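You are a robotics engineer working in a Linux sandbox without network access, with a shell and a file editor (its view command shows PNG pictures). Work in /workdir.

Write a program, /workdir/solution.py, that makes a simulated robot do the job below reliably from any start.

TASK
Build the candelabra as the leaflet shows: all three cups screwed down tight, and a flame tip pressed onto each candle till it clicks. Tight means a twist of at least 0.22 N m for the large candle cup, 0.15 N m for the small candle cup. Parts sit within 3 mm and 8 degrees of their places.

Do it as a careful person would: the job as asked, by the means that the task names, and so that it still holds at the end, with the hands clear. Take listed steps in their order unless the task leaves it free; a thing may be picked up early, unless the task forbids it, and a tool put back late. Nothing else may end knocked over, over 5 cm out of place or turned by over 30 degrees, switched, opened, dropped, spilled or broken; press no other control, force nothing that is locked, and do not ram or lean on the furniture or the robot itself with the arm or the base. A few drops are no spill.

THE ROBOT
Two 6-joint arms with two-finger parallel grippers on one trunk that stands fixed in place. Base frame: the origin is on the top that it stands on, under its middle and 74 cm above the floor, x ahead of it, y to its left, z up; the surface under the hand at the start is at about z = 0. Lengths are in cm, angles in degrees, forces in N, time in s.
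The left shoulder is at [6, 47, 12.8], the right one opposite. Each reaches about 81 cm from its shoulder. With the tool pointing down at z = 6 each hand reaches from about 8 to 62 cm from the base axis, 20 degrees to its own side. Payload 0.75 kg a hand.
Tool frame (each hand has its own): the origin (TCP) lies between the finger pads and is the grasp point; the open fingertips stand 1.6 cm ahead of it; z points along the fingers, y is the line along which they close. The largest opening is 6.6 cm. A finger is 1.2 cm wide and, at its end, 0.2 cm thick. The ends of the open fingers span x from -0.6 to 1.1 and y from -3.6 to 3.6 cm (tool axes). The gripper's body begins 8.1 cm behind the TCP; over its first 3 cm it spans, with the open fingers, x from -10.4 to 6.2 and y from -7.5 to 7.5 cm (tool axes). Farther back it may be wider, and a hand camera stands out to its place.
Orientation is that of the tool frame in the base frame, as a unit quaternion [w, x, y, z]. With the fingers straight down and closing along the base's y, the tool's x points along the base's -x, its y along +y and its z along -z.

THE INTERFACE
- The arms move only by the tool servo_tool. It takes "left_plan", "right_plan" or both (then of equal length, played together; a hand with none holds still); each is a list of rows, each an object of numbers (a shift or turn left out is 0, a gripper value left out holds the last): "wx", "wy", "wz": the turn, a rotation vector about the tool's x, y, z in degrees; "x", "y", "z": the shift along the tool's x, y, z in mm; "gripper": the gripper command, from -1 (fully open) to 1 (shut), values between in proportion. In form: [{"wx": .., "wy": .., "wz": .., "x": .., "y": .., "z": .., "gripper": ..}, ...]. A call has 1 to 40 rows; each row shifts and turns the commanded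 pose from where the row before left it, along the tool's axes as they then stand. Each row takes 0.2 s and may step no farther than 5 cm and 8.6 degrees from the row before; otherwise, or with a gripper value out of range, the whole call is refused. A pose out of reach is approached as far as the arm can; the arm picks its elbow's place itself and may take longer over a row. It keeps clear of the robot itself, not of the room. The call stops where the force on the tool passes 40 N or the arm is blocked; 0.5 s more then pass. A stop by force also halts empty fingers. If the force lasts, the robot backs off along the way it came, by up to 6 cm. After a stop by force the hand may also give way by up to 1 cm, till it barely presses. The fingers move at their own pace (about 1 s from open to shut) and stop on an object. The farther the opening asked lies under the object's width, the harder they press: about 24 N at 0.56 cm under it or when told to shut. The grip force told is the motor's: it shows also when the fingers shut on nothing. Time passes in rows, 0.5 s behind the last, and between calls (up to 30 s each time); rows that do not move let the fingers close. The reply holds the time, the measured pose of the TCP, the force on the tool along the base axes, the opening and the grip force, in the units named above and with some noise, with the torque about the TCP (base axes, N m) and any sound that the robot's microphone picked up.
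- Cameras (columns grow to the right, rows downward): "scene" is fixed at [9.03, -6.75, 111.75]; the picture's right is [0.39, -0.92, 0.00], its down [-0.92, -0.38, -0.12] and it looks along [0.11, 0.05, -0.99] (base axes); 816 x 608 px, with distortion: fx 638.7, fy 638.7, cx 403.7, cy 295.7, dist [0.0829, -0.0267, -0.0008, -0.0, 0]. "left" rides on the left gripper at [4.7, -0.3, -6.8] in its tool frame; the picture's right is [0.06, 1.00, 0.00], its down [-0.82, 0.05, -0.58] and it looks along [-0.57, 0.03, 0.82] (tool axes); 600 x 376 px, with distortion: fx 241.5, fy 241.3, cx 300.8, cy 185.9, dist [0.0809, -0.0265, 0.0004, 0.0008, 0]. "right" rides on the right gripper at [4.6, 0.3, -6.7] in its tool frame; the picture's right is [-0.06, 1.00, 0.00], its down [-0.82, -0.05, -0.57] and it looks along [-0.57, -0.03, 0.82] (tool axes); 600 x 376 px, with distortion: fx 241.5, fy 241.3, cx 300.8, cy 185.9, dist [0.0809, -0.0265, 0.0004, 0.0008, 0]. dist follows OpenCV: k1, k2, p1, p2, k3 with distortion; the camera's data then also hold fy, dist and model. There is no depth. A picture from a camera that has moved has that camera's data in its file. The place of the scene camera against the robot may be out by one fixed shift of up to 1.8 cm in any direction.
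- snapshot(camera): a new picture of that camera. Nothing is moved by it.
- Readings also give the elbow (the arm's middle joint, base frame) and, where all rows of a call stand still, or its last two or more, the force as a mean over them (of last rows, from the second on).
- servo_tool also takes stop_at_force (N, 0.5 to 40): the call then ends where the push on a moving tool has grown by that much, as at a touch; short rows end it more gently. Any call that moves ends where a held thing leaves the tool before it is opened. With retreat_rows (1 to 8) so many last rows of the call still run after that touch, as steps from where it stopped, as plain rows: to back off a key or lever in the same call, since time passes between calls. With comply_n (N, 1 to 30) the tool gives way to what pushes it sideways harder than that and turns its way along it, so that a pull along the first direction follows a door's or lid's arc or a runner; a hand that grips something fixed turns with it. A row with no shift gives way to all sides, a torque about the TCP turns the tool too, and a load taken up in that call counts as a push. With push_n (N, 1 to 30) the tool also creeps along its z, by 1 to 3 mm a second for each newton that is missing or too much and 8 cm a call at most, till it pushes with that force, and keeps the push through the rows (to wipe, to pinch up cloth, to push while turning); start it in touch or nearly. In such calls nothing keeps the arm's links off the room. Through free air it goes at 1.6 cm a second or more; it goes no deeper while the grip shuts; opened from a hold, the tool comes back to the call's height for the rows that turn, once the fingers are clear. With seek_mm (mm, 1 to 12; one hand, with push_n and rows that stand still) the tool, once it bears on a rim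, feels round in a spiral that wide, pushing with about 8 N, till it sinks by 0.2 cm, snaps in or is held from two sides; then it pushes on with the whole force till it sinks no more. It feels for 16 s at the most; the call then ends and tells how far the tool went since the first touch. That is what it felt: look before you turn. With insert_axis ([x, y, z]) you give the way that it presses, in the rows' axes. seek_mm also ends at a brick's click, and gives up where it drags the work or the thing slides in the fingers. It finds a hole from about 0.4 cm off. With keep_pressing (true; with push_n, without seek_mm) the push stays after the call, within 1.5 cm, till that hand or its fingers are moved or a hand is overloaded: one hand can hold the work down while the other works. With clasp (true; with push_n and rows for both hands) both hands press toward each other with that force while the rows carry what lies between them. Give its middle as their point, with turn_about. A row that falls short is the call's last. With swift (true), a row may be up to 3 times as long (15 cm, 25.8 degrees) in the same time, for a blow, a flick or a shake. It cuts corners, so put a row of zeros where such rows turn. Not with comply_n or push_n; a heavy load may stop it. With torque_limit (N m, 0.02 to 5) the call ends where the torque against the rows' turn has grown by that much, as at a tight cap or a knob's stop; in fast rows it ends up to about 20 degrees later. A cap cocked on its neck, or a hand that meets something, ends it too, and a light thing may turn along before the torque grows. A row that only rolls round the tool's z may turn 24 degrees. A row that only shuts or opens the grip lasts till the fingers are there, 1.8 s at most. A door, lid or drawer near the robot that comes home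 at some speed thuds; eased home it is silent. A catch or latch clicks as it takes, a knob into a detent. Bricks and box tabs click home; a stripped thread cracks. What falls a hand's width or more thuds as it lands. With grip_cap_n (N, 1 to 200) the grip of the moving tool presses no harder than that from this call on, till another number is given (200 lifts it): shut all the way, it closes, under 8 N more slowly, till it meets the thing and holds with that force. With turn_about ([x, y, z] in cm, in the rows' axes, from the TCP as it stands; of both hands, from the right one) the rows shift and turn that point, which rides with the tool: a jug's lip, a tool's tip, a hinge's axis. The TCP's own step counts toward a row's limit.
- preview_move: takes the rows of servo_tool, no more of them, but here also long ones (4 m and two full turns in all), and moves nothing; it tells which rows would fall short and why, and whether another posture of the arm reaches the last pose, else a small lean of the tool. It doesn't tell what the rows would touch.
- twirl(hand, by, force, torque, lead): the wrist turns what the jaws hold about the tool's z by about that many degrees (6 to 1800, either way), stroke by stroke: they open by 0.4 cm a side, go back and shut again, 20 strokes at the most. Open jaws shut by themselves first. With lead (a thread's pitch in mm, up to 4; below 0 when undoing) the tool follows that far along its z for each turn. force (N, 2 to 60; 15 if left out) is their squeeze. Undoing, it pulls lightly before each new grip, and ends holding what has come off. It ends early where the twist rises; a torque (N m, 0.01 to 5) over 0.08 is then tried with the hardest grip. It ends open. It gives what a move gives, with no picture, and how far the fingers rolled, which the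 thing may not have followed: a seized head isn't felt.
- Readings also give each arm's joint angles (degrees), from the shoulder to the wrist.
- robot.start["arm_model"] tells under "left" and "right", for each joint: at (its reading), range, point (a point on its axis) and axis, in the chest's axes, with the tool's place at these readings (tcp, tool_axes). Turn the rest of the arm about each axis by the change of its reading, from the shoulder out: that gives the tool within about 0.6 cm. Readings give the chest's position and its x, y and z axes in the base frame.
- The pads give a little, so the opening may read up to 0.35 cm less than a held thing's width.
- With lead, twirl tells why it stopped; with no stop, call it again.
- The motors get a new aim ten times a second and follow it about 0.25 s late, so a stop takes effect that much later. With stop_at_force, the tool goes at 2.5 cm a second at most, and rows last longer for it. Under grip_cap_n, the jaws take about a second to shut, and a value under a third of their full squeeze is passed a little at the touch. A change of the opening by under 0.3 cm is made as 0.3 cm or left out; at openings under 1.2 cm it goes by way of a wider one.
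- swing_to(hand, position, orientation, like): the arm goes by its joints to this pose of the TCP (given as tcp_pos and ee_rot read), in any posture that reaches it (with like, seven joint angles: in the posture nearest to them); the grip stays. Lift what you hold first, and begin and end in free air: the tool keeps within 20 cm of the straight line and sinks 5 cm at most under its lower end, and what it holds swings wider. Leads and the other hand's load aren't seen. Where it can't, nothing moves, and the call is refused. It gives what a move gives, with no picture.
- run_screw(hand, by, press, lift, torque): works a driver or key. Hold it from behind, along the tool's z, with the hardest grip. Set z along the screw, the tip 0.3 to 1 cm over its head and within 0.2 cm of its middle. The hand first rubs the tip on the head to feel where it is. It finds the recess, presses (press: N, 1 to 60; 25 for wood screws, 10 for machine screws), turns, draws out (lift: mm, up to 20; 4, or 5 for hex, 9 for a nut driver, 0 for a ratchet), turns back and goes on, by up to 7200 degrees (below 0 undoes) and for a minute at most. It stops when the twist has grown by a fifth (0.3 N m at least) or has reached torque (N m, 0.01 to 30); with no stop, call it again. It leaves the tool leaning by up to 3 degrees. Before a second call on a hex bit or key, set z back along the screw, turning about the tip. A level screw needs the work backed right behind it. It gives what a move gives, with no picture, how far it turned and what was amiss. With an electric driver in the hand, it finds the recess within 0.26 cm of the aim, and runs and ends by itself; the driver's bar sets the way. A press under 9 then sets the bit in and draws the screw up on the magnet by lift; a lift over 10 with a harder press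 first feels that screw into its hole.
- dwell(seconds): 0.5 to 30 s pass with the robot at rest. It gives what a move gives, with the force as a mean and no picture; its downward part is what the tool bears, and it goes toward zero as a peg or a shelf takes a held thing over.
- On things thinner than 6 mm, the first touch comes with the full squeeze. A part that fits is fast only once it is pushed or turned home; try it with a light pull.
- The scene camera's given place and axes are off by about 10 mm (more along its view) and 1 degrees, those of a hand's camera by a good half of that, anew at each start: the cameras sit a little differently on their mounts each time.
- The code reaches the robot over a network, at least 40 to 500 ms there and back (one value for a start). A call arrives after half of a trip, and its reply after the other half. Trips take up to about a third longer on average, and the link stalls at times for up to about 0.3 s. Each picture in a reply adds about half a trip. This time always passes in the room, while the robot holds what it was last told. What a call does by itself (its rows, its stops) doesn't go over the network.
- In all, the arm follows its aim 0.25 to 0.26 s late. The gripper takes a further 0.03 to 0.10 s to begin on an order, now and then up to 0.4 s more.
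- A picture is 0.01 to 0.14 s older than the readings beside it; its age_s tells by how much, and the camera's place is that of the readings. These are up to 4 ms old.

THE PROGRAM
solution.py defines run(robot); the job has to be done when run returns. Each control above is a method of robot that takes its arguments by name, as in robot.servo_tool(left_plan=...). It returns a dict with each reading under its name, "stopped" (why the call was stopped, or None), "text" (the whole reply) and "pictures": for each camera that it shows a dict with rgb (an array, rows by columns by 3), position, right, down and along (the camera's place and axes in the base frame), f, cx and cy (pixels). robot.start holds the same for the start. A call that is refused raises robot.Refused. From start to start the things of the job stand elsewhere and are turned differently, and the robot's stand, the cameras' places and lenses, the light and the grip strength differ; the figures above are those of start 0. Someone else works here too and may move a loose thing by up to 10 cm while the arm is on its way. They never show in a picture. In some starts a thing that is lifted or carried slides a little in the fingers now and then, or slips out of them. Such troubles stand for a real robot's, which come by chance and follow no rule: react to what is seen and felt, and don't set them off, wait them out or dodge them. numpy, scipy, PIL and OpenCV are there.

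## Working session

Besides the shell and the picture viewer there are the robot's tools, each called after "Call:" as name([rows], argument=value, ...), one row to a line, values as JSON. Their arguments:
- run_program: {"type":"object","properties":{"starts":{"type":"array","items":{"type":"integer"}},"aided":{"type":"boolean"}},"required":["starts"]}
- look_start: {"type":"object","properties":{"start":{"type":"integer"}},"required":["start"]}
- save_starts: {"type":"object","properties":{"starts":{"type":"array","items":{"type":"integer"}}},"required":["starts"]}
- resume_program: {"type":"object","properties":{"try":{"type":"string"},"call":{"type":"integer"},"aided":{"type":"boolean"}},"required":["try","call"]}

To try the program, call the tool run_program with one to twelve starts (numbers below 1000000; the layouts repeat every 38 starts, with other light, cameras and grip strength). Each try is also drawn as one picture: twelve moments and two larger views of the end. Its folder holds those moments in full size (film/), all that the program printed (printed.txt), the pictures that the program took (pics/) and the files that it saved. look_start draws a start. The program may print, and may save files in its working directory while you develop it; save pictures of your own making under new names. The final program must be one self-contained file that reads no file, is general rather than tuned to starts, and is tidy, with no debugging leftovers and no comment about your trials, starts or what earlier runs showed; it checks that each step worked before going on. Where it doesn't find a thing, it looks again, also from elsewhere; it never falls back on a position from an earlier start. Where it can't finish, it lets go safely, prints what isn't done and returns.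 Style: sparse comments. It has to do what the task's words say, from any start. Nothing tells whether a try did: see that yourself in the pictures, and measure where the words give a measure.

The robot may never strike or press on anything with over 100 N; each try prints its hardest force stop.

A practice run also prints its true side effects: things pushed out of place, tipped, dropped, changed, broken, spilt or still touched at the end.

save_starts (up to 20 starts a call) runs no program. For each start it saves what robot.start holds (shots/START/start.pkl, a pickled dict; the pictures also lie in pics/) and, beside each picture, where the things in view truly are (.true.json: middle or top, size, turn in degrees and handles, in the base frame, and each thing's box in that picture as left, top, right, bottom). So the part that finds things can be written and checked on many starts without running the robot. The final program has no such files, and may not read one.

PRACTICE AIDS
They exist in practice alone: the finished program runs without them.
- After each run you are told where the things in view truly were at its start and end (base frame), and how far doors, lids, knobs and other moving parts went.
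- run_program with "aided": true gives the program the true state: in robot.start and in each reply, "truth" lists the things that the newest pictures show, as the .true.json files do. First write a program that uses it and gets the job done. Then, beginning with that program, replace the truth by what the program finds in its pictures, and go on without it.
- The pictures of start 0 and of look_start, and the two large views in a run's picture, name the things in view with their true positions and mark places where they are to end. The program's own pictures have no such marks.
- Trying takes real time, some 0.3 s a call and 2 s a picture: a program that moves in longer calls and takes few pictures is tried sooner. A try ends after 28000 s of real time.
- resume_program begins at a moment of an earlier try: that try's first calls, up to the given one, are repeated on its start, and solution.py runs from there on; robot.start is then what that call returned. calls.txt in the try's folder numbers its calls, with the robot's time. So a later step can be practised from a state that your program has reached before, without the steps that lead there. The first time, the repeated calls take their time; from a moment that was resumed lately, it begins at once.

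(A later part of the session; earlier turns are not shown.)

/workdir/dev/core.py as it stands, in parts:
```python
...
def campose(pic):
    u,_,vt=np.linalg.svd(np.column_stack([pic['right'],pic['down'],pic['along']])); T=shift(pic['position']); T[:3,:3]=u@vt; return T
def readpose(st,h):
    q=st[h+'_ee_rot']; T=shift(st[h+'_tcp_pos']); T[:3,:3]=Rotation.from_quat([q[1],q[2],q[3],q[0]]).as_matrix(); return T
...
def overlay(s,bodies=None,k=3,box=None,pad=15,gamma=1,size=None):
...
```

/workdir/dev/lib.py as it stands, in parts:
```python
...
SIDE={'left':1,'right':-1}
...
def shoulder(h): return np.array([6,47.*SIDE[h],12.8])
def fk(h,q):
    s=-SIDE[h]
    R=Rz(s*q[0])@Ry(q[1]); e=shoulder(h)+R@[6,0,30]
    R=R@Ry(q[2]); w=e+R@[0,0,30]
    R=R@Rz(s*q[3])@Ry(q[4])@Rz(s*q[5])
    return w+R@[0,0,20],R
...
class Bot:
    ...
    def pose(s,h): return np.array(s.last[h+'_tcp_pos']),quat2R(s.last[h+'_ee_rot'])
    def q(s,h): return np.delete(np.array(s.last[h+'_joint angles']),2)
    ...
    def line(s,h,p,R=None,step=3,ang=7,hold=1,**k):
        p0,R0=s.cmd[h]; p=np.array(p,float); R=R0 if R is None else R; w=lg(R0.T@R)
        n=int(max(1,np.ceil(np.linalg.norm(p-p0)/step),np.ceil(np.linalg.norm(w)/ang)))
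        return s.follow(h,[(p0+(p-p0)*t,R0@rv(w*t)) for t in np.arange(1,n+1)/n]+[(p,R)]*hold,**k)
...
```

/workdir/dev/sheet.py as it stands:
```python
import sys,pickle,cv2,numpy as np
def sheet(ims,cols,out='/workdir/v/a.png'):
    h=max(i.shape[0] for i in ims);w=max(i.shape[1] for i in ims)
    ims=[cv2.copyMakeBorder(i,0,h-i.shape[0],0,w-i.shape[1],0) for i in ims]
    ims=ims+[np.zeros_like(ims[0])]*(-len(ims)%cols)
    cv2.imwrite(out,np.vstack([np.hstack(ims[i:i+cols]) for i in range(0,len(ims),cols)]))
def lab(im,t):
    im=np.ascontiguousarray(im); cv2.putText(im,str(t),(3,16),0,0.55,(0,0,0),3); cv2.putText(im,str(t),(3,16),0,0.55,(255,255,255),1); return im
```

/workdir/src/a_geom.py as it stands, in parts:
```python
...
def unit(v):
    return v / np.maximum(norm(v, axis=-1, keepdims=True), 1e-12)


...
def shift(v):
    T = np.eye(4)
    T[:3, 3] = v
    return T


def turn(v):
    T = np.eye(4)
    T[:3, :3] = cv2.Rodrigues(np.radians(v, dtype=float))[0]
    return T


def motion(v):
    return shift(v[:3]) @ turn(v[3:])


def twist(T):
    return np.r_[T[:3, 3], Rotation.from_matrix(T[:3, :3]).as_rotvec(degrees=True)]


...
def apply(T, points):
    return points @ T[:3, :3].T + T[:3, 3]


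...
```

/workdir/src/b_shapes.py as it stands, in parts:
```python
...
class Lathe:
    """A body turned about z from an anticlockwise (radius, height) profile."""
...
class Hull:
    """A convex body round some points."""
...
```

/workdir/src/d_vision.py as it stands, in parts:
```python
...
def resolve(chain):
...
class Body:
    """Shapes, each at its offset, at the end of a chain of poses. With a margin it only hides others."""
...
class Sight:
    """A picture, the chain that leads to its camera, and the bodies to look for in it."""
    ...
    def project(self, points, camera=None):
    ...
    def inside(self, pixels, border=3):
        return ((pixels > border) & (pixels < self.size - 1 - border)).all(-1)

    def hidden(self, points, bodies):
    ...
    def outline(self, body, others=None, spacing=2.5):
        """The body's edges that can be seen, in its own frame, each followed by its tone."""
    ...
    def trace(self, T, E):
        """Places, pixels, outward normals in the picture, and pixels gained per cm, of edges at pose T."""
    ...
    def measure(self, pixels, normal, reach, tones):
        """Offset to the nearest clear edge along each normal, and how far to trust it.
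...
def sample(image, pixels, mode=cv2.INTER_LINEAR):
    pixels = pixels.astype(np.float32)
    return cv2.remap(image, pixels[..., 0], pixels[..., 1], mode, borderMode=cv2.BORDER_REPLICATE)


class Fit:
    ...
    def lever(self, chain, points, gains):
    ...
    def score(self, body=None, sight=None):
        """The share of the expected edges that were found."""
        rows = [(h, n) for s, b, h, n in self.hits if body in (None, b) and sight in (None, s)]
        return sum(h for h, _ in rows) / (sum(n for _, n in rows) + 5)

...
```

View /workdir/v/a.png

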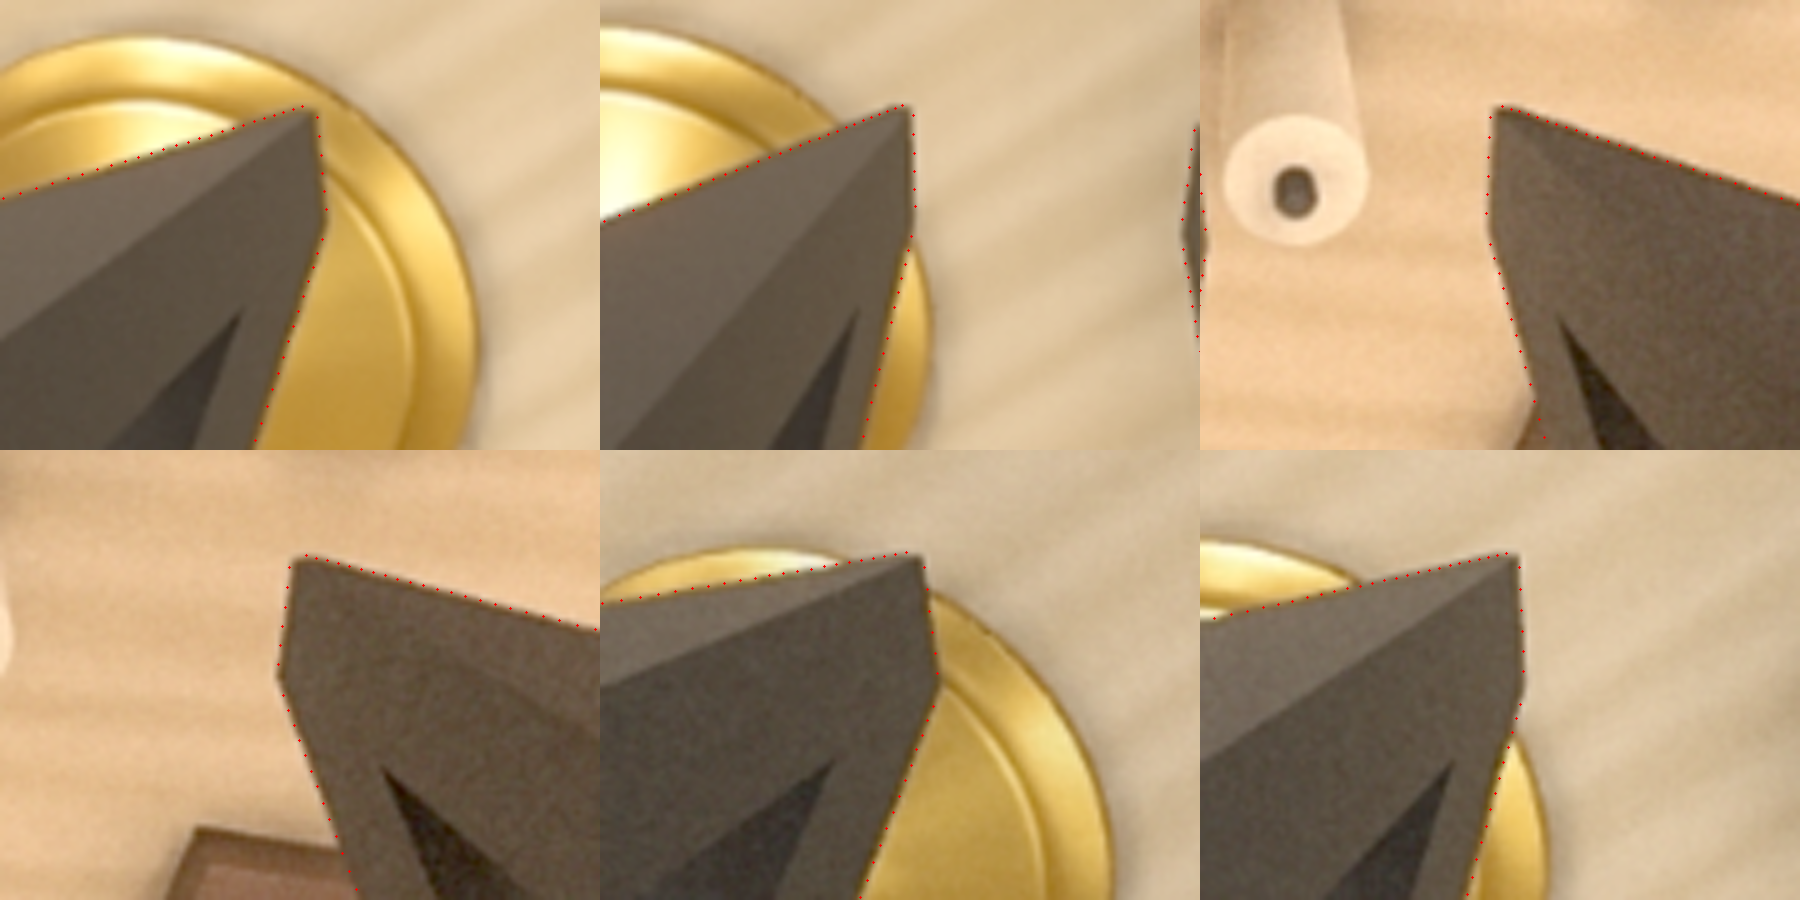

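```bash
cd /workdir/src; cat > c_parts.py <<'E'
# ---------------------------------------------------------------- the parts
# Each stands upright on its origin. A candle arm's origin is the end of its peg, and it reaches along x.

BORE = 0.42


def bored(*profile):
    return [(BORE, 0), *profile, (BORE, profile[-1][1])]


def turned(*lathes):
    return [(lathe, np.eye(4)) for lathe in lathes]


SHAPES = {
    'foot': turned(Lathe([(0, 0), (6, 0), (6, 0.5), (5.5, 0.9), (4.6, 1.1), (4.4, 1.3), (1.5, 2.4), (1.5, 3), (0, 3)]),
                   Lathe([(0, 3), (0.37, 3), (0.37, 19.6), (0.28, 19.7), (0, 19.7)], STEEL)),
    'vase': turned(Lathe(bored((1.5, 0), (1.5, .4), (.8, .9), (1.7, 1.8), (1.9, 2.4), (1.7, 3.1), (.9, 4.2), (1.2, 4.5), (1.2, 4.8)))),
    'bead': turned(Lathe(bored((.9, 0), (1.4, .4), (1.6, 1), (1.4, 1.6), (.9, 2)))),
    'hub': turned(Lathe(bored((2.5, 0), (2.7, .2), (2.7, 2.6), (2.5, 2.8)))),
    'upper column': turned(Lathe(bored((1.1, 0), (1.1, .3), (.7, .8), (1.1, 2.2), (1.05, 3.4), (.7, 4.9), (1.1, 5.3), (1.1, 5.6)))),
    'large pan': turned(Lathe(bored((1, 0), (2.9, .4), (2.9, 1.1), (2.7, 1.1), (2.7, .6), (1, .4)))),
    'small pan': turned(Lathe([(.33, 0), (.9, 0), (2.3, .4), (2.3, 1.1), (2.1, 1.1), (2.1, .6), (.9, .4), (.33, .4)])),
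    'large cup': turned(Lathe([(.4, 0), (1, 0), (1, 1), (1.6, 1.2), (1.6, 3.1), (1.75, 3.3), (1.75, 3.4), (1.08, 3.4), (1.08, 1.5), (0, 1.5), (0, 1), (.4, 1)])),
    'small cup': turned(Lathe([(.3, 0), (.7, 0), (.7, 1), (1.3, 1.2), (1.3, 3.1), (1.45, 3.3), (1.45, 3.4), (1.08, 3.4), (1.08, 1.5), (0, 1.5), (0, 1), (.3, 1)])),
    'candle': turned(Lathe([(0, 0), (1, 0), (1, 6), (0, 6)], IVORY), Lathe([(0, 6), (.25, 6), (.25, 6.8), (0, 6.8)], DARK)),
    'flame': turned(Lathe([(0, 0), (.65, 0), (.65, 1), (.75, 1.6), (.1, 3), (0, 3)])),
}


def finger(side, opening):
    """The finger's tapered end, and its root."""
    tip = [(0.85, 0, 1.6), (-0.2, 0, 1.6), (1.68, 1.75, -2.5), (1.68, 0.39, -2.5), (-1.63, 0.39, -2.5), (-1.63, 1.75, -2.5)]
    root = tip[2:] + [(x, y, z) for x, z in ((2.9, -4), (2.9, -6.5), (-2.6, -5), (-2.4, -7)) for y in (0.4, 2.6)]
    return [(np.array(points) + Y * opening / 2) * [1, side, 1] for points in (tip, root)]
E
cd /workdir/dev; cat >> core.py <<'E'
KIND={'candelabra foot':'foot','vase column':'vase','column bead':'bead','arm hub':'hub','upper column':'upper column','large drip pan':'large pan','small drip pan':'small pan','battery candle':'candle','large candle cup':'large cup','small candle cup':'small cup','flame tip':'flame','candle arm':'arm'}
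E
cat > kin.py <<'E'
from core import *
import lib
def fingers(w,chain,margin):
    return Body([(Hull(p,DARK),np.eye(4)) for s in(1,-1) for p in finger(s,w)],chain,margin)
def load(path,tags=None):
    L=pickle.load(open(path,'rb'))
    T0=L.pop() if isinstance(L[-1],list) else L[0]['truth']
    things=[(KIND[t['name']],Var(shift([*t['centre'][:2],t['foot_top_z'][0]]),.03,0)) for t in T0 if KIND.get(t['name']) in SHAPES and t['name']!='candle arm']
    arms={}; out=[]
    for l in L:
        h=l['cam']
        if h=='scene' or (tags and l['tag'] not in tags): continue
        Tr=readpose(l['state'],h); M=inv(Tr)@campose(l['pic'])
        if h not in arms:
            arms[h]=dict(mount=Var(M,.5,.3),j=[Var(np.eye(4),0,3*a) for a in (Z,Y,Y,Z,Y,Z)],Ms=[])
        A=arms[h]; A['Ms'].append(twist(M)); q=np.delete(np.array(l['state'][h+'_joint angles']),2); s=-lib.SIDE[h]; j=A['j']
        ch=[shift(lib.shoulder(h))@turn(Z*s*q[0]),j[0],turn(Y*q[1]),j[1],shift([6,0,30])@turn(Y*q[2]),j[2],shift([0,0,30])@turn(Z*s*q[3]),j[3],turn(Y*q[4]),j[4],turn(Z*s*q[5]),j[5],shift([0,0,20])]
        ch.append(inv(resolve(ch)[0])@Tr); jit=Var(np.eye(4),.3,.6)
        S=Sight(l['pic'],ch+[jit,A['mount']]); S.h=h; S.q=q; S.jit=jit; S.Tr=Tr; S.l=l; S.hand=ch+[jit]
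        S.w=l['state'][h+'_gripper_width']; out.append(S)
    return out,things,arms
def mountfit(SS,A):
    F=[]
    for S in SS:
        b=Body([(Hull(finger(s,S.w)[0],DARK),np.eye(4)) for s in(1,-1)],[]); r=Body([(Hull(finger(s,S.w)[1],DARK),np.eye(4)) for s in(1,-1)],[],0.05)
        F.append(Sight(S.l['pic'],[A['mount']],[b,r]))
    f=Fit(F,(60,50,40,30,20,15,10,8,6,5,4,3,2,2)); A['mount'].prior=A['mount'].T; A['mount'].spread=np.r_[.05,.05,.08,.3,.3,.3]; return f
def populate(S,things,far=45,skip=()):
    S.bodies=[fingers(S.w,S.hand,.1)]
    for k,v in things:
        c=v.T[:3,3]
        if k not in skip and norm(c-S.pose[:3,3])<far and S.inside(S.project(c),-30) and (c-S.pose[:3,3])@S.pose[:3,2]>3: S.bodies.append(Body(SHAPES[k],[v]))
def calib(path,skip=('foot',)):
    SS,things,arms=load(path)
    for h,A in arms.items():
        H=[S for S in SS if S.h==h]; f=mountfit(H[:4],A)
        print(h,'mount std',np.std(A['Ms'],0),'finger score',round(f.score(),2))
        for S in H: populate(S,things,skip=skip); S.jit.spread*=.1
        t=time.time(); f=Fit(H,(25,20,15,12,10,8,6,5,4))
        for S in H: S.jit.spread*=10
        f=Fit(H,(8,6,5,4,3,2,2,1.5,1.5))
        print('  joints',np.array([twist(v.T)[3:].sum() for v in A['j']]),'mount moved',twist(inv(A['mount'].prior)@A['mount'].T),round(time.time()-t))
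        sc=np.array([f.score(sight=S) for S in H]); J=np.array([twist(S.jit.T) for S in H]); print('  scores',np.percentile(sc,[0,25,50,100]),'jitter',J[sc>.4].std(0))
        for S,c in zip(H,sc): S.sc=c
    return SS,things,arms
if __name__=='__main__':
    for s in sys.argv[1:]:
        SS,things,arms=calib(f'../runs/011_start{s}/log.pkl')
        pickle.dump([(S.h,S.q,S.Tr,resolve(S.hand)[0],S.sc,S.l['cmd'][S.h],sum(len(b.shapes) for b in S.bodies[1:])) for S in SS],open(f'/tmp/kin{s}.pkl','wb'))
        sheet([overlay(S,k=1,box=(0,0,600,376)) for S in SS[::6]],3)
E
(python3 kin.py 1 2 > /tmp/k1.txt 2>&1 &  python3 kin.py 3 40 > /tmp/k2.txt 2>&1; wait); cat /tmp/k1.txt /tmp/k2.txt
```

```text
left mount std [0.06 0.05 0.03 0.07 0.07 0.05] finger score 0.74
  joints [ 0.35 -0.76  0.4  -1.78 -0.68 -0.68] mount moved [ 0.01  0.02 -0.05 -0.11 -0.12 -0.14] 2
  scores [0.1  0.74 0.77 0.86] jitter [0.14 0.09 0.09 0.23 0.2  0.16]
right mount std [0.06 0.07 0.02 0.07 0.04 0.04] finger score 0.8
  joints [-0.55  0.32  0.36  1.19  0.01 -1.38] mount moved [-0.01 -0.01 -0.03  0.03  0.07  0.04] 4
  scores [0.57 0.64 0.71 0.84] jitter [0.11 0.08 0.11 0.31 0.17 0.13]
left mount std [0.05 0.08 0.03 0.05 0.06 0.05] finger score 0.84
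  joints [-1.23  0.02  0.    0.85 -2.17 -1.81] mount moved [-0.03  0.04 -0.1   0.23 -0.38 -0.19] 2
  scores [0.66 0.73 0.8  0.9 ] jitter [0.12 0.12 0.12 0.19 0.21 0.18]
right mount std [0.04 0.07 0.02 0.06 0.05 0.06] finger score 0.83
  joints [-0.45  1.12 -0.69 -1.54  2.08  1.11] mount moved [-0.01 -0.02  0.07 -0.08 -0.08 -0.01] 5
  scores [0.   0.7  0.74 0.81] jitter [0.16 0.18 0.14 0.2  0.15 0.14]
left mount std [0.04 0.05 0.02 0.06 0.06 0.05] finger score 0.81
  joints [-0.77  0.03 -0.03  1.52 -0.56  0.22] mount moved [ 0.01 -0.01  0.04  0.03 -0.2  -0.17] 3
  scores [0.56 0.7  0.75 0.81] jitter [0.1  0.08 0.09 0.14 0.21 0.16]
right mount std [0.07 0.06 0.03 0.06 0.05 0.05] finger score 0.82
  joints [ 1.13 -0.51  0.98 -0.89 -2.75  0.43] mount moved [-0.    0.01 -0.1   0.06  0.32  0.22] 8
  scores [0.68 0.77 0.8  0.87] jitter [0.23 0.19 0.15 0.41 0.36 0.18]
left mount std [0.06 0.08 0.02 0.06 0.05 0.05] finger score 0.83
  joints [-1.18  0.09 -0.03  0.83 -2.13 -1.8 ] mount moved [-0.02  0.03 -0.13  0.16 -0.37 -0.21] 2
  scores [0.58 0.66 0.72 0.81] jitter [0.16 0.12 0.16 0.19 0.25 0.19]
right mount std [0.07 0.08 0.03 0.04 0.06 0.05] finger score 0.83
  joints [-0.44  1.19 -0.8  -1.51  2.18  1.3 ] mount moved [ 0.   -0.02  0.08 -0.05 -0.15 -0.1 ] 5
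  scores [0.   0.67 0.71 0.78] jitter [0.14 0.18 0.14 0.23 0.15 0.16]
```

View /workdir/v/a.png

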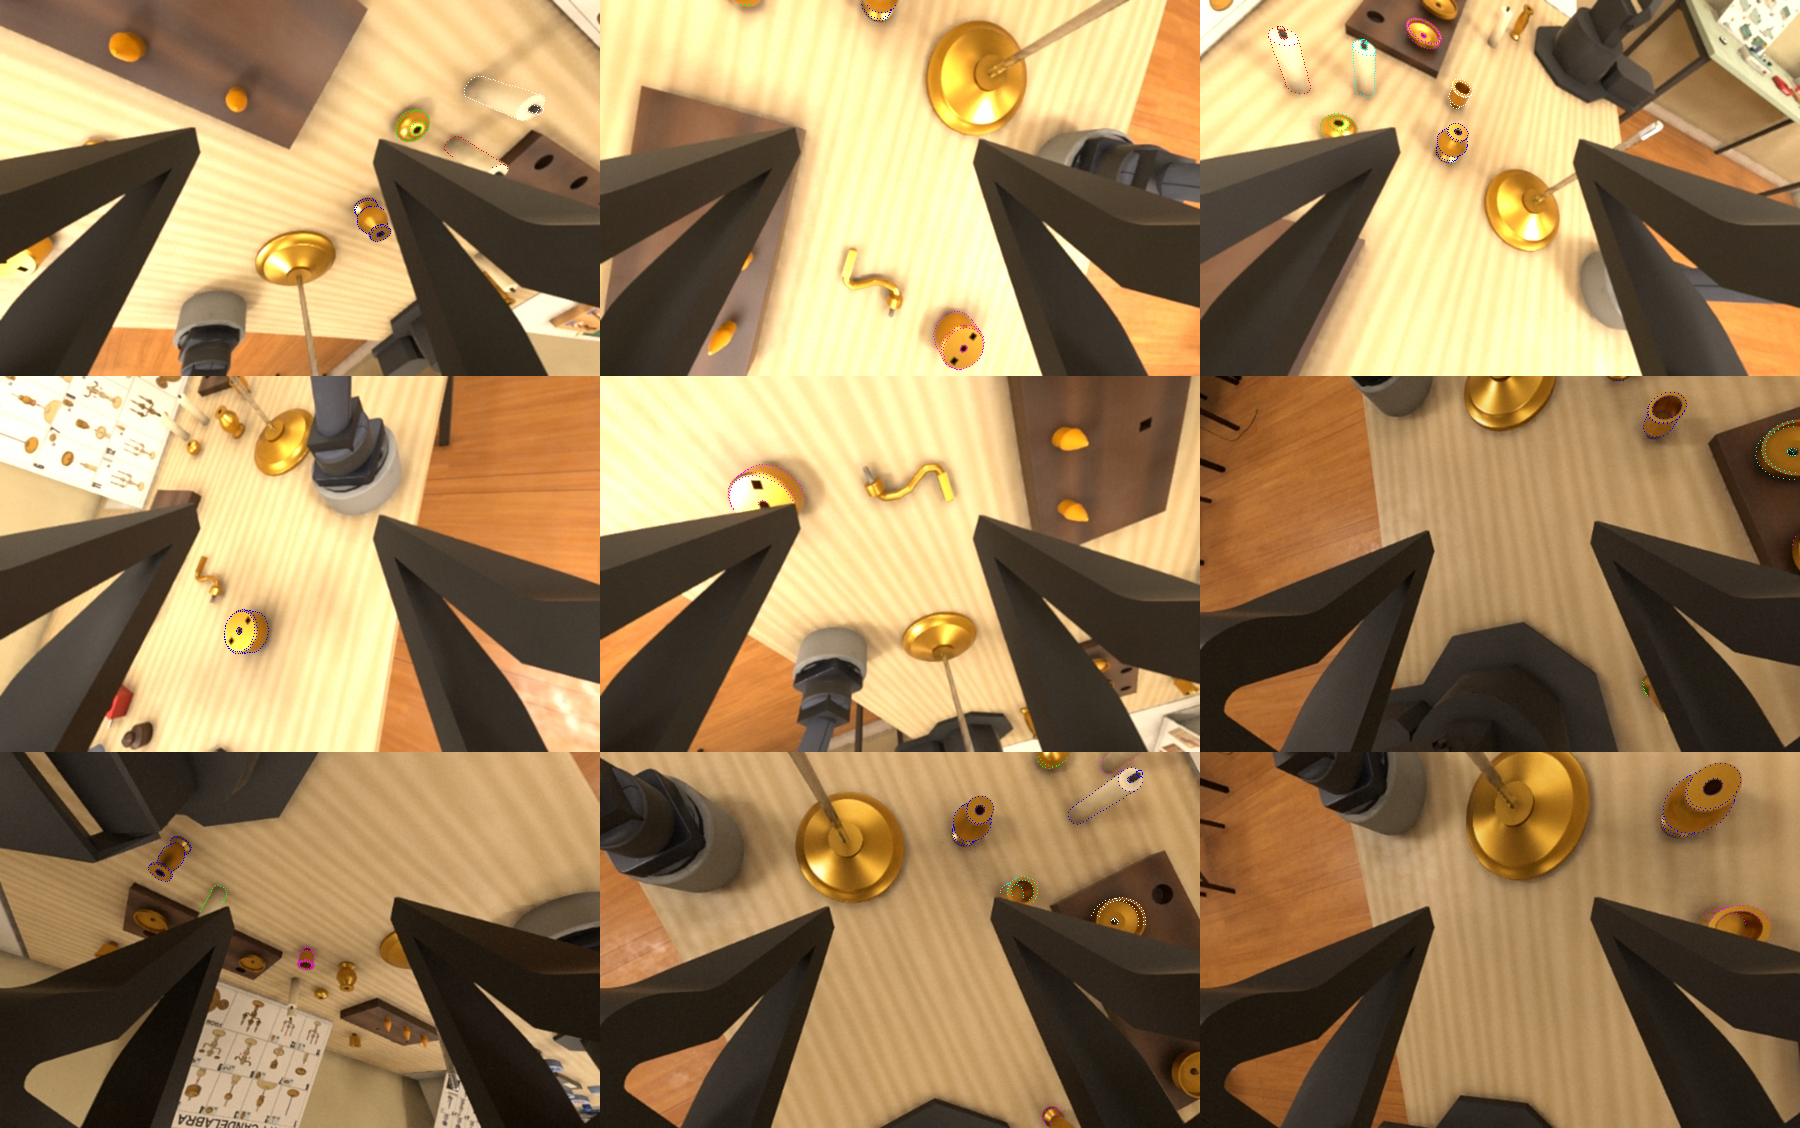

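```bash
cd /workdir/dev; python3 - <<'E'
from core import *
import lib
np.set_printoptions(precision=3)
L=pickle.load(open('../runs/011_start3/log.pkl','rb'))
for l in L[1:4]:
    p=l['pic']; print({k:v for k,v in p.items() if k!='rgb'}); print({k:v for k,v in l['state'].items() if k.startswith('left')})
rows=[]
for l in L[1:27]:
    Tr=readpose(l['state'],'left'); q=np.delete(np.array(l['state']['left_joint angles']),2); p,R=lib.fk('left',q); F=shift(p);F[:3,:3]=R
    C=campose(l['pic']); rows.append(np.r_[twist(inv(F)@Tr),twist(inv(F)@C),(inv(C)@Tr)[:3,3]])
print(np.array(rows)[:12]); print(np.std(rows,0))
E
```

```text
{'position': array([40.52, 32.37, 24.47]), 'right': array([ 0.703, -0.651,  0.286]), 'down': array([-0.671, -0.473,  0.571]), 'along': array([-0.236, -0.593, -0.77 ]), 'f': 241.5, 'cx': 300.8, 'cy': 185.9, 'fy': 241.3, 'dist': array([ 0.081, -0.026,  0.   ,  0.001,  0.   ]), 'model': 'radial', 'age_s': 0.021}
{'left_tcp_pos': [38.64, 27.57, 18.08], 'left_ee_rot': [0.136, 0.919, 0.367, 0.051], 'left_force': [-6.5, 4.7, -3.1], 'left_mean force': [-6.5, 4.07, -2.82], 'left_wrist_torque': [0.15, 0.12, 0.08], 'left_gripper_width': 6.6, 'left_grasp_force': 0.1, 'left_joint angles': [27.8, -5.3, 0.0, 106.9, 6.3, 62.8, -110.7], 'left_elbow': [8.8, 45.5, 43.2], "left joints allow a turn about the tool's z of": [60.0, -280.0]}
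{'position': array([14.34, 15.86, 24.37]), 'right': array([-0.76 , -0.645, -0.072]), 'down': array([-0.593,  0.736, -0.327]), 'along': array([ 0.264, -0.206, -0.942]), 'f': 241.5, 'cx': 300.8, 'cy': 185.9, 'fy': 241.3, 'dist': array([ 0.081, -0.026,  0.   ,  0.001,  0.   ]), 'model': 'radial', 'age_s': 0.022}
{'left_tcp_pos': [16.62, 14.15, 16.59], 'left_ee_rot': [0.149, 0.788, -0.412, 0.432], 'left_force': [1.2, -7.5, 1.2], 'left_mean force': [0.61, -7.64, 0.95], 'left_wrist_torque': [0.1, 0.01, 0.08], 'left_gripper_width': 6.6, 'left_grasp_force': 0.2, 'left_joint angles': [91.4, -20.8, 0.0, 140.2, -68.7, 37.9, -94.9], 'left_elbow': [6.1, 52.1, 43.0], "left joints allow a turn about the tool's z of": [80.0, -270.0]}
{'position': array([26.91, 31.75, 24.14]), 'right': array([ 0.937, -0.171,  0.304]), 'down': array([-0.328, -0.73 ,  0.599]), 'along': array([ 0.12 , -0.661, -0.741]), 'f': 241.5, 'cx': 300.8, 'cy': 185.9, 'fy': 241.3, 'dist': array([ 0.081, -0.026,  0.   ,  0.001,  0.   ]), 'model': 'radial', 'age_s': 0.017}
{'left_tcp_pos': [27.94, 26.42, 17.97], 'left_ee_rot': [0.137, 0.78, 0.605, 0.077], 'left_force': [0.2, -0.7, -5.9], 'left_mean force': [-0.22, -0.13, -5.54], 'left_wrist_torque': [0.0, -0.14, -0.12], 'left_gripper_width': 6.6, 'left_grasp_force': 0.1, 'left_joint angles': [48.3, -20.7, 0.0, 122.2, -8.8, 62.3, -53.1], 'left_elbow': [2.69, 50.79, 43.01], "left joints allow a turn about the tool's z of": [120.0, -220.0]}
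[[ -0.03   -0.034  -0.056  -0.016  -0.001   0.076   4.599  -0.282  -6.833 -28.107 -26.522  83.692  -0.022  -0.112   8.209]
 [ -0.062  -0.021  -0.042   0.033  -0.032  -0.008   4.652  -0.239  -6.853 -28.166 -26.446  83.606  -0.072  -0.064   8.285]
 [  0.023  -0.072   0.009   0.101  -0.078   0.001   4.635  -0.34   -6.788 -28.105 -26.561  83.565  -0.002  -0.142   8.217]
 [ -0.005   0.047  -0.051  -0.043  -0.026  -0.125   4.674  -0.224  -6.804 -28.211 -26.396  83.564  -0.027  -0.057   8.22 ]
 [ -0.03    0.019  -0.076   0.065  -0.048  -0.177   4.706  -0.228  -6.839 -28.115 -26.417  83.563  -0.045  -0.01    8.261]
 [ -0.048   0.004  -0.096   0.014   0.02   -0.052   4.712  -0.269  -6.848 -28.109 -26.424  83.573  -0.019   0.017   8.266]
 [ -0.036  -0.013  -0.043   0.094   0.044  -0.037   4.651  -0.25   -6.792 -28.154 -26.469  83.602  -0.049  -0.051   8.22 ]
 [  0.04    0.062   0.001  -0.053   0.05   -0.062   4.723  -0.29   -6.782 -28.056 -26.4    83.739   0.073  -0.051   8.25 ]
 [ -0.019  -0.032  -0.047   0.049  -0.093  -0.008   4.636  -0.289  -6.808 -28.183 -26.456  83.606  -0.03   -0.084   8.212]
 [  0.039   0.052  -0.06    0.051   0.053   0.041   4.709  -0.215  -6.815 -28.093 -26.455  83.674  -0.011  -0.058   8.216]
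 [  0.044  -0.024  -0.025   0.067   0.009  -0.002   4.684  -0.343  -6.812 -28.066 -26.446  83.682   0.044  -0.096   8.227]
 [ -0.01    0.018  -0.065  -0.041  -0.066  -0.005   4.727  -0.265  -6.838 -28.098 -26.445  83.565  -0.006  -0.014   8.27 ]]
[0.033 0.036 0.028 0.06  0.055 0.061 0.037 0.048 0.029 0.042 0.05  0.05  0.052 0.043 0.026]
```

```bash
cd /workdir/dev; cat > prof.py <<'E'
from core import *
import core
def refine(SS,kinds,reaches=(3,2,2,1.5,1.5,1.5),step=.15,fix={}):
    """joint fit of all chain vars and the profile vertices of the named kinds (dev only)"""
    lat=[(k,i) for k in kinds for i,(s,_) in enumerate(SHAPES[k]) if isinstance(s,Lathe)]
    P0={ki:SHAPES[ki[0]][ki[1]][0].profile.copy() for ki in lat}
    for reach in reaches:
        f=Fit(SS,()); col={}; N=f.size
        for ki in lat: col[ki]=N; N+=P0[ki].size
        bias={}
        blocks=[]
        for S,b in f.pairs:
            k=[k for k in kinds if SHAPES[k] is b.shapes]
            for i,(sh,off) in enumerate(b.shapes):
                one=Body([(sh,off)],b.chain); E=S.outline(one,[o if o is not b else Body([x for x in b.shapes if x[0] is not sh],b.chain) for o in S.bodies])
                if not len(E): continue
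                T=b.pose; P,px,n,G=S.trace(T,E); o,tr=S.measure(px,n,reach,E[:,10:]); tr=tr*np.maximum(E[:,9],.4)
                J=np.zeros((len(E),N+1)); J[:,:f.size]=f.lever(b.chain,P,G)-f.lever(S.chain,P,G); J[:,N]=E[:,9]
                if k and (k[0],i) in col:
                    Q=apply(inv(off),E[:,:3]); rz=np.column_stack([np.hypot(Q[:,0],Q[:,1]),Q[:,2]]); A,B=sh.profile,sh.next
                    u=(((rz[:,None]-A)*(B-A)).sum(2)/((B-A)**2).sum(1)).clip(0,1); d=norm(A+(B-A)*u[...,None]-rz[:,None],axis=2); j=d.argmin(1); r=np.arange(len(j)); u=u[r,j]
                    Gl=G@(T@off)[:3,:3]; g=np.column_stack([(Gl[:,:2]*unit(Q[:,:2])).sum(1),Gl[:,2]]); c=col[k[0],i]
                    for a in (0,1):
                        J[r,c+2*j+a]+=g[:,a]*(1-u); J[r,c+2*((j+1)%len(A))+a]+=g[:,a]*u
                used=np.flatnonzero(J.any(0)); blocks.append((J[:,used],used,o,tr))
        st=np.r_[f.stiffness,np.zeros(N+1-f.size)]; pull=np.zeros(N+1); pull[:f.size]=-np.concatenate([twist(inv(v.prior)@v.T) for v in f.columns])*f.stiffness; st[N]=1
        for ki,c in col.items():
            p=SHAPES[ki[0]][ki[1]][0].profile; w=np.full(p.shape,step**-2*4.); w[P0[ki]==0]=1e9
            for z in fix.get(ki[0],()): w[:,1][P0[ki][:,1]==z]=1e9
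            # keep level faces level and upright faces upright
            st[c:c+p.size]=w.ravel(); pull[c:c+p.size]=(w*(P0[ki]-p)).ravel()
        C=np.zeros((N+1,N+1))
        for ki,c in col.items():
            p=P0[ki]
            for j in range(len(p)):
                j2=(j+1)%len(p)
                for a in(0,1):
                    if p[j,a]==p[j2,a]:
                        ix=[c+2*j+a,c+2*j2+a]; C[np.ix_(ix,ix)]+=1e7*np.array([[1,-1],[-1,1]])
        d=np.zeros(N+1)
        for it in range(4):
            H=np.diag(st)+C; g=pull.copy()
            for J,used,o,tr in blocks:
                w=tr/(1+((o-J@d[used])/(.3*reach))**2)/(.6*reach)**2; H[np.ix_(used,used)]+=J.T@(J*w[:,None]); g[used]+=J.T@(w*o)
            d=np.linalg.solve(H,g)
        for v,k in f.columns.items(): v.T=v.T@motion(d[k:k+6])
        for ki,c in col.items():
            sh,off=SHAPES[ki[0]][ki[1]]; p=(sh.profile+d[c:c+sh.profile.size].reshape(-1,2)).round(4); p[P0[ki]==0]=0; SHAPES[ki[0]][ki[1]]=(Lathe(p,sh.tone),off)
    sd=np.sqrt(np.diag(np.linalg.inv(H))); print('edge bias px',d[N].round(2))
    for ki,c in col.items():
        p=SHAPES[ki[0]][ki[1]][0].profile; s=sd[c:c+p.size].reshape(-1,2)
        print(ki,' '.join('(%.2f%s,%.2f%s)'%(a[0],'?'*int(b[0]>.03),a[1],'?'*int(b[1]>.03)) for a,b in zip(p,s)))
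E
cat > t6.py <<'E'
from kin import *
from prof import refine
ALL=[]
for path in ['011_start1','011_start3','011_start2','005_start1']:
    SS,things,arms=calib(f'../runs/{path}/log.pkl')
    for S in SS:
        populate(S,things,far=33); S.path=path
    ALL+=[S for S in SS if S.sc>.5]
print(len(ALL))
refine(ALL,['foot'],(4,4,4,3,3,2),.4,fix={'foot':[19.7]})
refine(ALL,list(SHAPES),(3,2,2,1.5,1.5),fix={'foot':[19.7]})
ims=[]
for k in SHAPES:
    c=[(norm(b.pose[:3,3]-S.pose[:3,3])-.01*len(S.outline(b))+10*abs(unit(b.pose[:3,3]-S.pose[:3,3])[2]),i,S,b) for i,S in enumerate(ALL) for b in S.bodies if b.shapes is SHAPES[k] and S.inside(S.project(b.pose[:3,3]),40) and not S.hidden(b.pose[None,:3,3]+Z,S.bodies[:1])[0]]
    if c: _,_,S,b=min(c,key=lambda a:a[:2]); ims.append(lab(overlay(S,[b],size=440,pad=6),k))
sheet(ims,4)
E
python3 t6.py
```

```text
left mount std [0.06 0.05 0.03 0.07 0.07 0.05] finger score 0.74
  joints [ 0.35 -0.76  0.4  -1.78 -0.68 -0.68] mount moved [ 0.01  0.02 -0.05 -0.11 -0.12 -0.14] 2
  scores [0.1  0.74 0.77 0.86] jitter [0.14 0.09 0.09 0.23 0.2  0.16]
right mount std [0.06 0.07 0.02 0.07 0.04 0.04] finger score 0.8
  joints [-0.55  0.32  0.36  1.19  0.01 -1.38] mount moved [-0.01 -0.01 -0.03  0.03  0.07  0.04] 4
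  scores [0.57 0.64 0.71 0.84] jitter [0.11 0.08 0.11 0.31 0.17 0.13]
left mount std [0.04 0.05 0.02 0.06 0.06 0.05] finger score 0.81
  joints [-0.77  0.03 -0.03  1.52 -0.56  0.22] mount moved [ 0.01 -0.01  0.04  0.03 -0.2  -0.17] 3
  scores [0.56 0.7  0.75 0.81] jitter [0.1  0.08 0.09 0.14 0.21 0.16]
right mount std [0.07 0.06 0.03 0.06 0.05 0.05] finger score 0.82
  joints [ 1.13 -0.51  0.98 -0.89 -2.75  0.43] mount moved [-0.    0.01 -0.1   0.06  0.32  0.22] 7
  scores [0.68 0.77 0.8  0.87] jitter [0.23 0.19 0.15 0.41 0.36 0.18]
left mount std [0.05 0.08 0.03 0.05 0.06 0.05] finger score 0.84
  joints [-1.23  0.02  0.    0.85 -2.17 -1.81] mount moved [-0.03  0.04 -0.1   0.23 -0.38 -0.19] 2
  scores [0.66 0.73 0.8  0.9 ] jitter [0.12 0.12 0.12 0.19 0.21 0.18]
right mount std [0.04 0.07 0.02 0.06 0.05 0.06] finger score 0.83
  joints [-0.45  1.12 -0.69 -1.54  2.08  1.11] mount moved [-0.01 -0.02  0.07 -0.08 -0.08 -0.01] 5
  scores [0.   0.7  0.74 0.81] jitter [0.16 0.18 0.14 0.2  0.15 0.14]
right mount std [0.03 0.03 0.03 0.03 0.07 0.05] finger score 0.82
  joints [-0.64  0.44 -0.11  1.18  0.42 -1.27] mount moved [-0.   -0.   -0.02 -0.05  0.02  0.01] 2
  scores [0.   0.55 0.65 0.86] jitter [0.16 0.12 0.11 0.34 0.3  0.21]
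left mount std [0.02 0.02 0.02 0.05 0.06 0.04] finger score 0.78
  joints [ 0.4  -0.47  0.27 -1.71 -0.39 -0.66] mount moved [ 0.01  0.01 -0.04  0.18  0.02 -0.04] 1
  scores [0.   0.   0.59 0.9 ] jitter [0.1  0.2  0.25 0.39 0.43 0.22]
175
edge bias px -0.07
('foot', 0) (0.00,0.00) (5.98,0.00) (5.98,0.62) (5.51?,0.96?) (4.53?,1.22?) (4.75,1.47) (1.71,2.54) (1.71,3.04) (0.00,3.04)
('foot', 1) (0.00,3.04) (0.39,3.04) (0.39,19.55?) (0.31,19.70) (0.00,19.70)
edge bias px -0.07
('foot', 0) (0.00,0.00) (6.01,0.00) (5.97,0.59) (5.49?,0.92?) (4.50?,1.25?) (4.75,1.42) (1.71,2.52) (1.71,3.00) (0.00,3.00)
('foot', 1) (0.00,3.00) (0.38,3.00) (0.40,19.53?) (0.30,19.70) (0.00,19.70)
('vase', 0) (0.42,0.00) (1.60,0.00) (1.60,0.39) (0.97?,0.77?) (1.72,1.78) (1.87,2.53) (1.73,3.12?) (0.92,4.29) (1.30,4.77) (1.30,4.80) (0.42,4.80)
('bead', 0) (0.42,0.00) (0.91?,0.00) (1.44,0.38) (1.59,1.10) (1.47,1.53) (0.91,1.99) (0.42,1.99)
('hub', 0) (0.42,0.00) (2.35?,0.00) (2.69,0.29) (2.69,2.53) (2.50,2.74) (0.42,2.74)
('upper column', 0) (0.42,0.00) (1.10,0.00) (1.10,0.38) (0.75,0.80) (1.04,1.95) (1.05,3.61?) (0.76,5.00) (1.10,5.30) (1.10,5.59) (0.42,5.59)
('large pan', 0) (0.44,0.00) (1.00?,0.00) (2.91,0.46) (2.91,1.08) (2.74,1.08) (2.74,0.43) (1.00?,0.38) (0.44,0.38)
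('small pan', 0) (0.34,0.00) (0.90?,0.00) (2.31,0.47) (2.31,1.07) (2.14,1.07) (2.14,0.43) (0.90?,0.39) (0.34,0.39)
('large cup', 0) (0.40?,0.00) (0.96?,0.00) (0.96?,1.00?) (1.66,1.14?) (1.66,3.13?) (1.80,3.31?) (1.80,3.34) (1.12,3.34) (1.12,1.48?) (0.00,1.48?) (0.00,1.00?) (0.40?,1.00?)
('small cup', 0) (0.30?,0.00) (0.79,0.00) (0.79,1.00?) (1.34,1.18) (1.34,3.10?) (1.50,3.35) (1.50,3.41) (1.12,3.41) (1.12,1.46?) (0.00,1.46?) (0.00,1.00?) (0.30?,1.00?)
('candle', 0) (0.00,0.00) (0.99,0.00) (0.99,6.09) (0.00,6.09)
('candle', 1) (0.00,6.13) (0.28,6.13) (0.28,6.62) (0.00,6.62)
('flame', 0) (0.00,0.00) (0.70,0.00) (0.70,0.96?) (0.75,1.51?) (0.15,2.99) (0.00,2.99)
```

View /workdir/v/a.png

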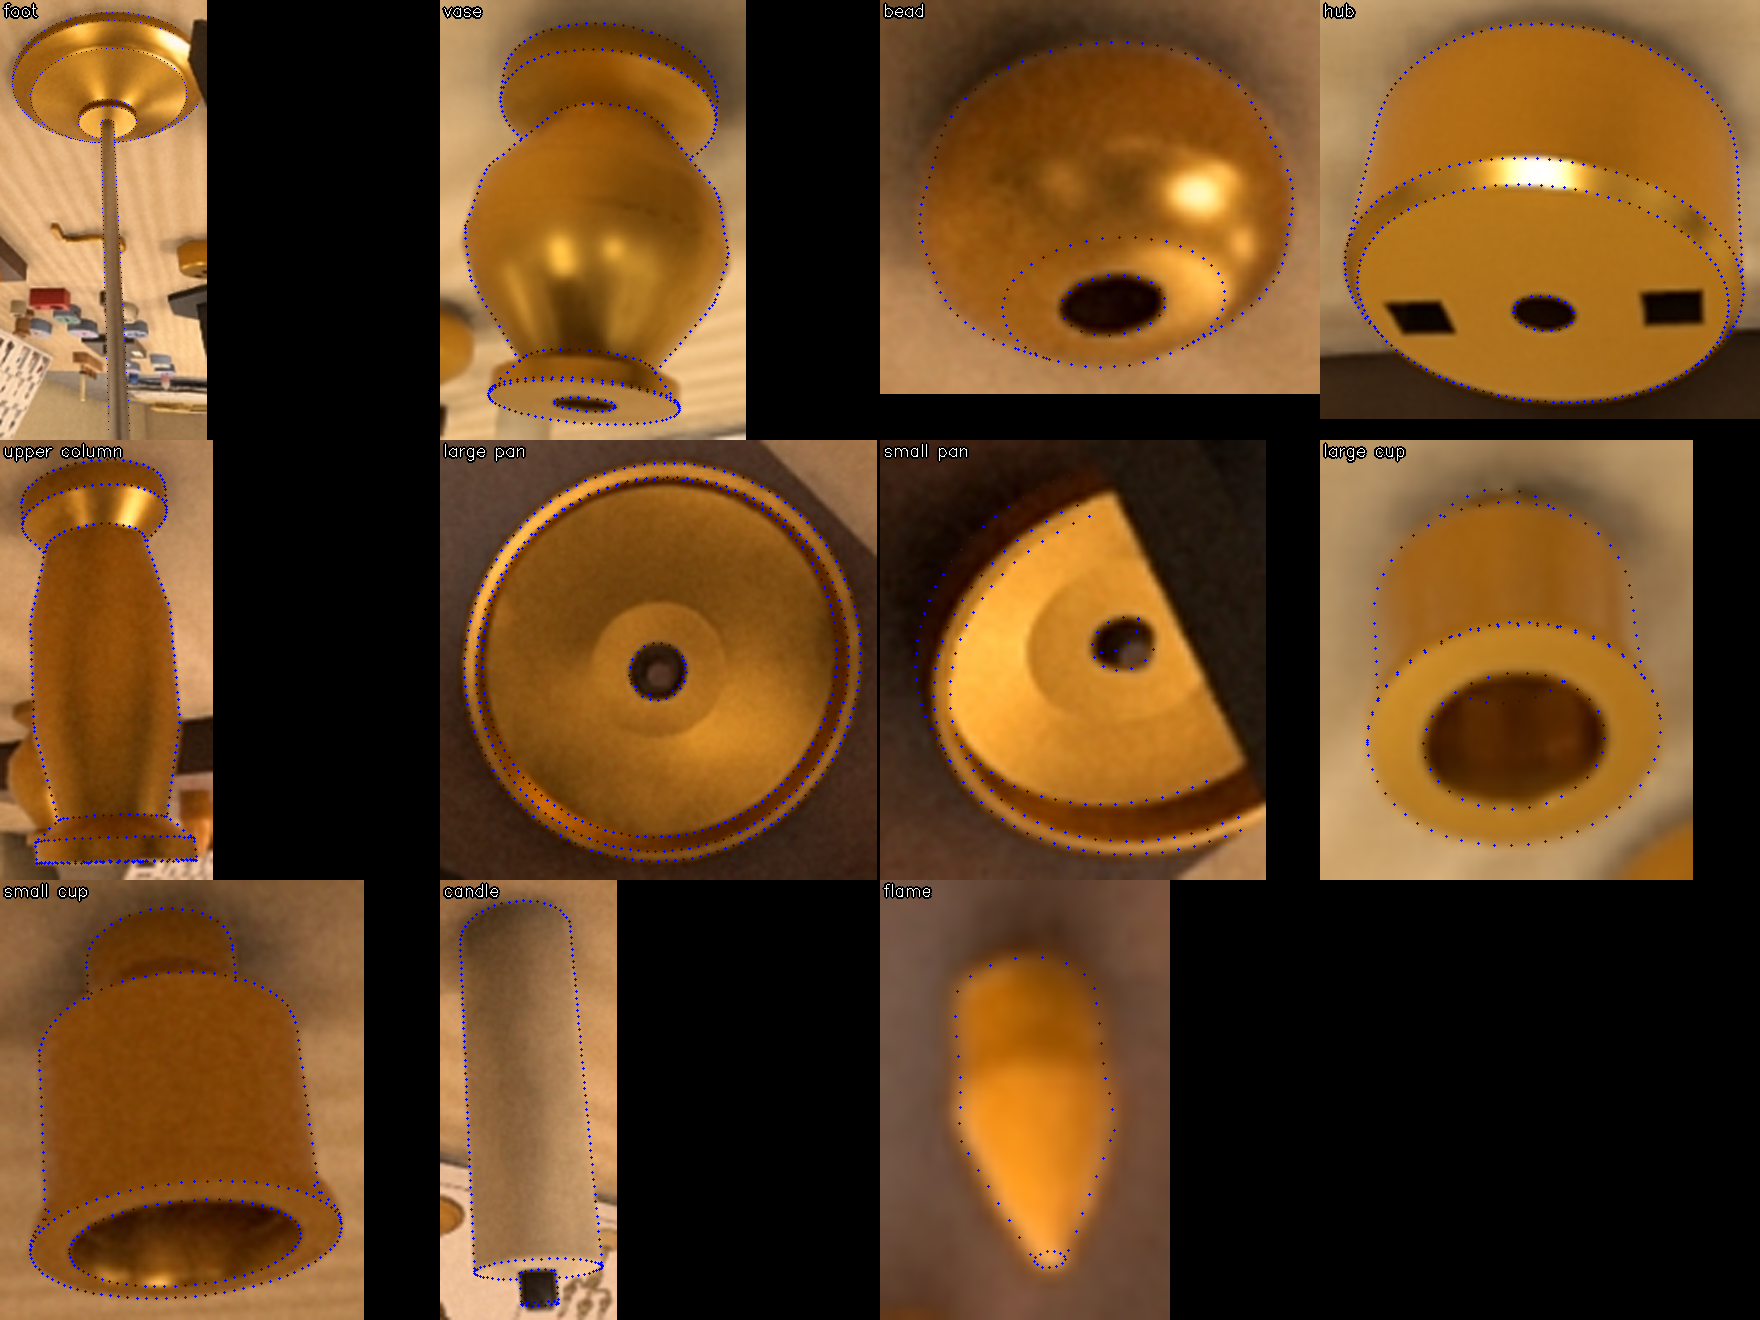

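```bash
cd /workdir/src; python3 - <<'E'
s=open('c_parts.py').read()
a=s.index("SHAPES = {"); b=s.index("def finger")
s=s[:a]+'''def pan(radius, bore):
    return turned(Lathe([(bore, 0), (1.05, 0), (radius, 0.45), (radius, 1.08), (radius - 0.17, 1.08),
                         (radius - 0.17, 0.55), (1.05, 0.38), (bore, 0.38)]))


def cup(radius, neck, bore):
    return turned(Lathe([(bore, 0), (neck, 0), (neck, 1), (radius, 1.2), (radius, 3.1), (radius + 0.15, 3.35),
                         (radius + 0.15, 3.4), (1.12, 3.4), (1.12, 1.5), (0, 1.5), (0, 1), (bore, 1)]))


SHAPES = {
    'foot': turned(Lathe([(0, 0), (6, 0), (6, 0.6), (5.5, 0.92), (4.75, 1.2), (4.75, 1.42), (1.7, 2.5), (1.7, 3), (0, 3)]),
                   Lathe([(0, 3), (0.39, 3), (0.39, 19.6), (0.3, 19.7), (0, 19.7)], STEEL)),
    'vase': turned(Lathe(bored((1.6, 0), (1.6, 0.4), (0.95, 0.8), (1.72, 1.8), (1.88, 2.5), (1.73, 3.1), (0.92, 4.25),
                               (1.3, 4.5), (1.3, 4.8)))),
    'bead': turned(Lathe(bored((0.9, 0), (1.45, 0.42), (1.6, 1), (1.45, 1.58), (0.9, 2)))),
    'hub': turned(Lathe(bored((2.5, 0), (2.7, 0.2), (2.7, 2.55), (2.5, 2.75)))),
    'upper column': turned(Lathe(bored((1.1, 0), (1.1, 0.4), (0.75, 0.8), (1.04, 2), (1.05, 3.6), (0.76, 5),
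                                       (1.1, 5.3), (1.1, 5.6)))),
    'large pan': pan(2.9, 0.44),
    'small pan': pan(2.3, 0.34),
    'large cup': cup(1.65, 1.0, 0.4),
    'small cup': cup(1.35, 0.8, 0.3),
    'candle': turned(Lathe([(0, 0), (1, 0), (1, 6.1), (0, 6.1)], IVORY),
                     Lathe([(0, 6.1), (0.28, 6.1), (0.28, 6.7), (0, 6.7)], DARK)),
    'flame': turned(Lathe([(0, 0), (0.7, 0), (0.7, 1), (0.76, 1.5), (0.5, 2.25), (0.12, 3), (0, 3)])),
}


'''+s[b:]
open('c_parts.py','w').write(s)
E
cd /workdir/dev; cat > t7.py <<'E'
from kin import *
SS,things,arms=calib('../runs/005_start1/log.pkl',skip=())
ims=[]
for S,c,yaw in ((SS[15],[31.4,38.8],-126),(SS[18],[47.7,21.1],-92)):
    u,v=np.meshgrid(np.arange(-6,6,1/70),np.arange(5,-5,-1/70)); P=apply(shift([*c,.55])@turn(Z*yaw),np.dstack([u,v,0*u]))
    im=sample(S.rgb,S.project(P),cv2.INTER_CUBIC)[...,::-1].copy()
    for k in range(13): cv2.line(im,(k*70,0),(k*70,700),(255,0,0),1); cv2.line(im,(0,k*70),(840,k*70),(255,0,0),1)
    ims.append(im)
sheet(ims,2)
E
python3 t7.py
```

```text
right mount std [0.03 0.03 0.03 0.03 0.07 0.05] finger score 0.82
  joints [-0.73  0.19  0.21  1.34  0.13 -1.36] mount moved [-0.   -0.   -0.02 -0.08 -0.02 -0.03] 2
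  scores [0.   0.72 0.75 0.88] jitter [0.11 0.09 0.1  0.21 0.17 0.13]
left mount std [0.02 0.02 0.02 0.05 0.06 0.04] finger score 0.78
  joints [ 0.46 -0.63  0.52 -1.8  -0.6  -0.67] mount moved [ 0.01  0.01 -0.04  0.17  0.03 -0.02] 1
  scores [0.   0.   0.8  0.86] jitter [0.05 0.18 0.15 0.31 0.4  0.19]
```

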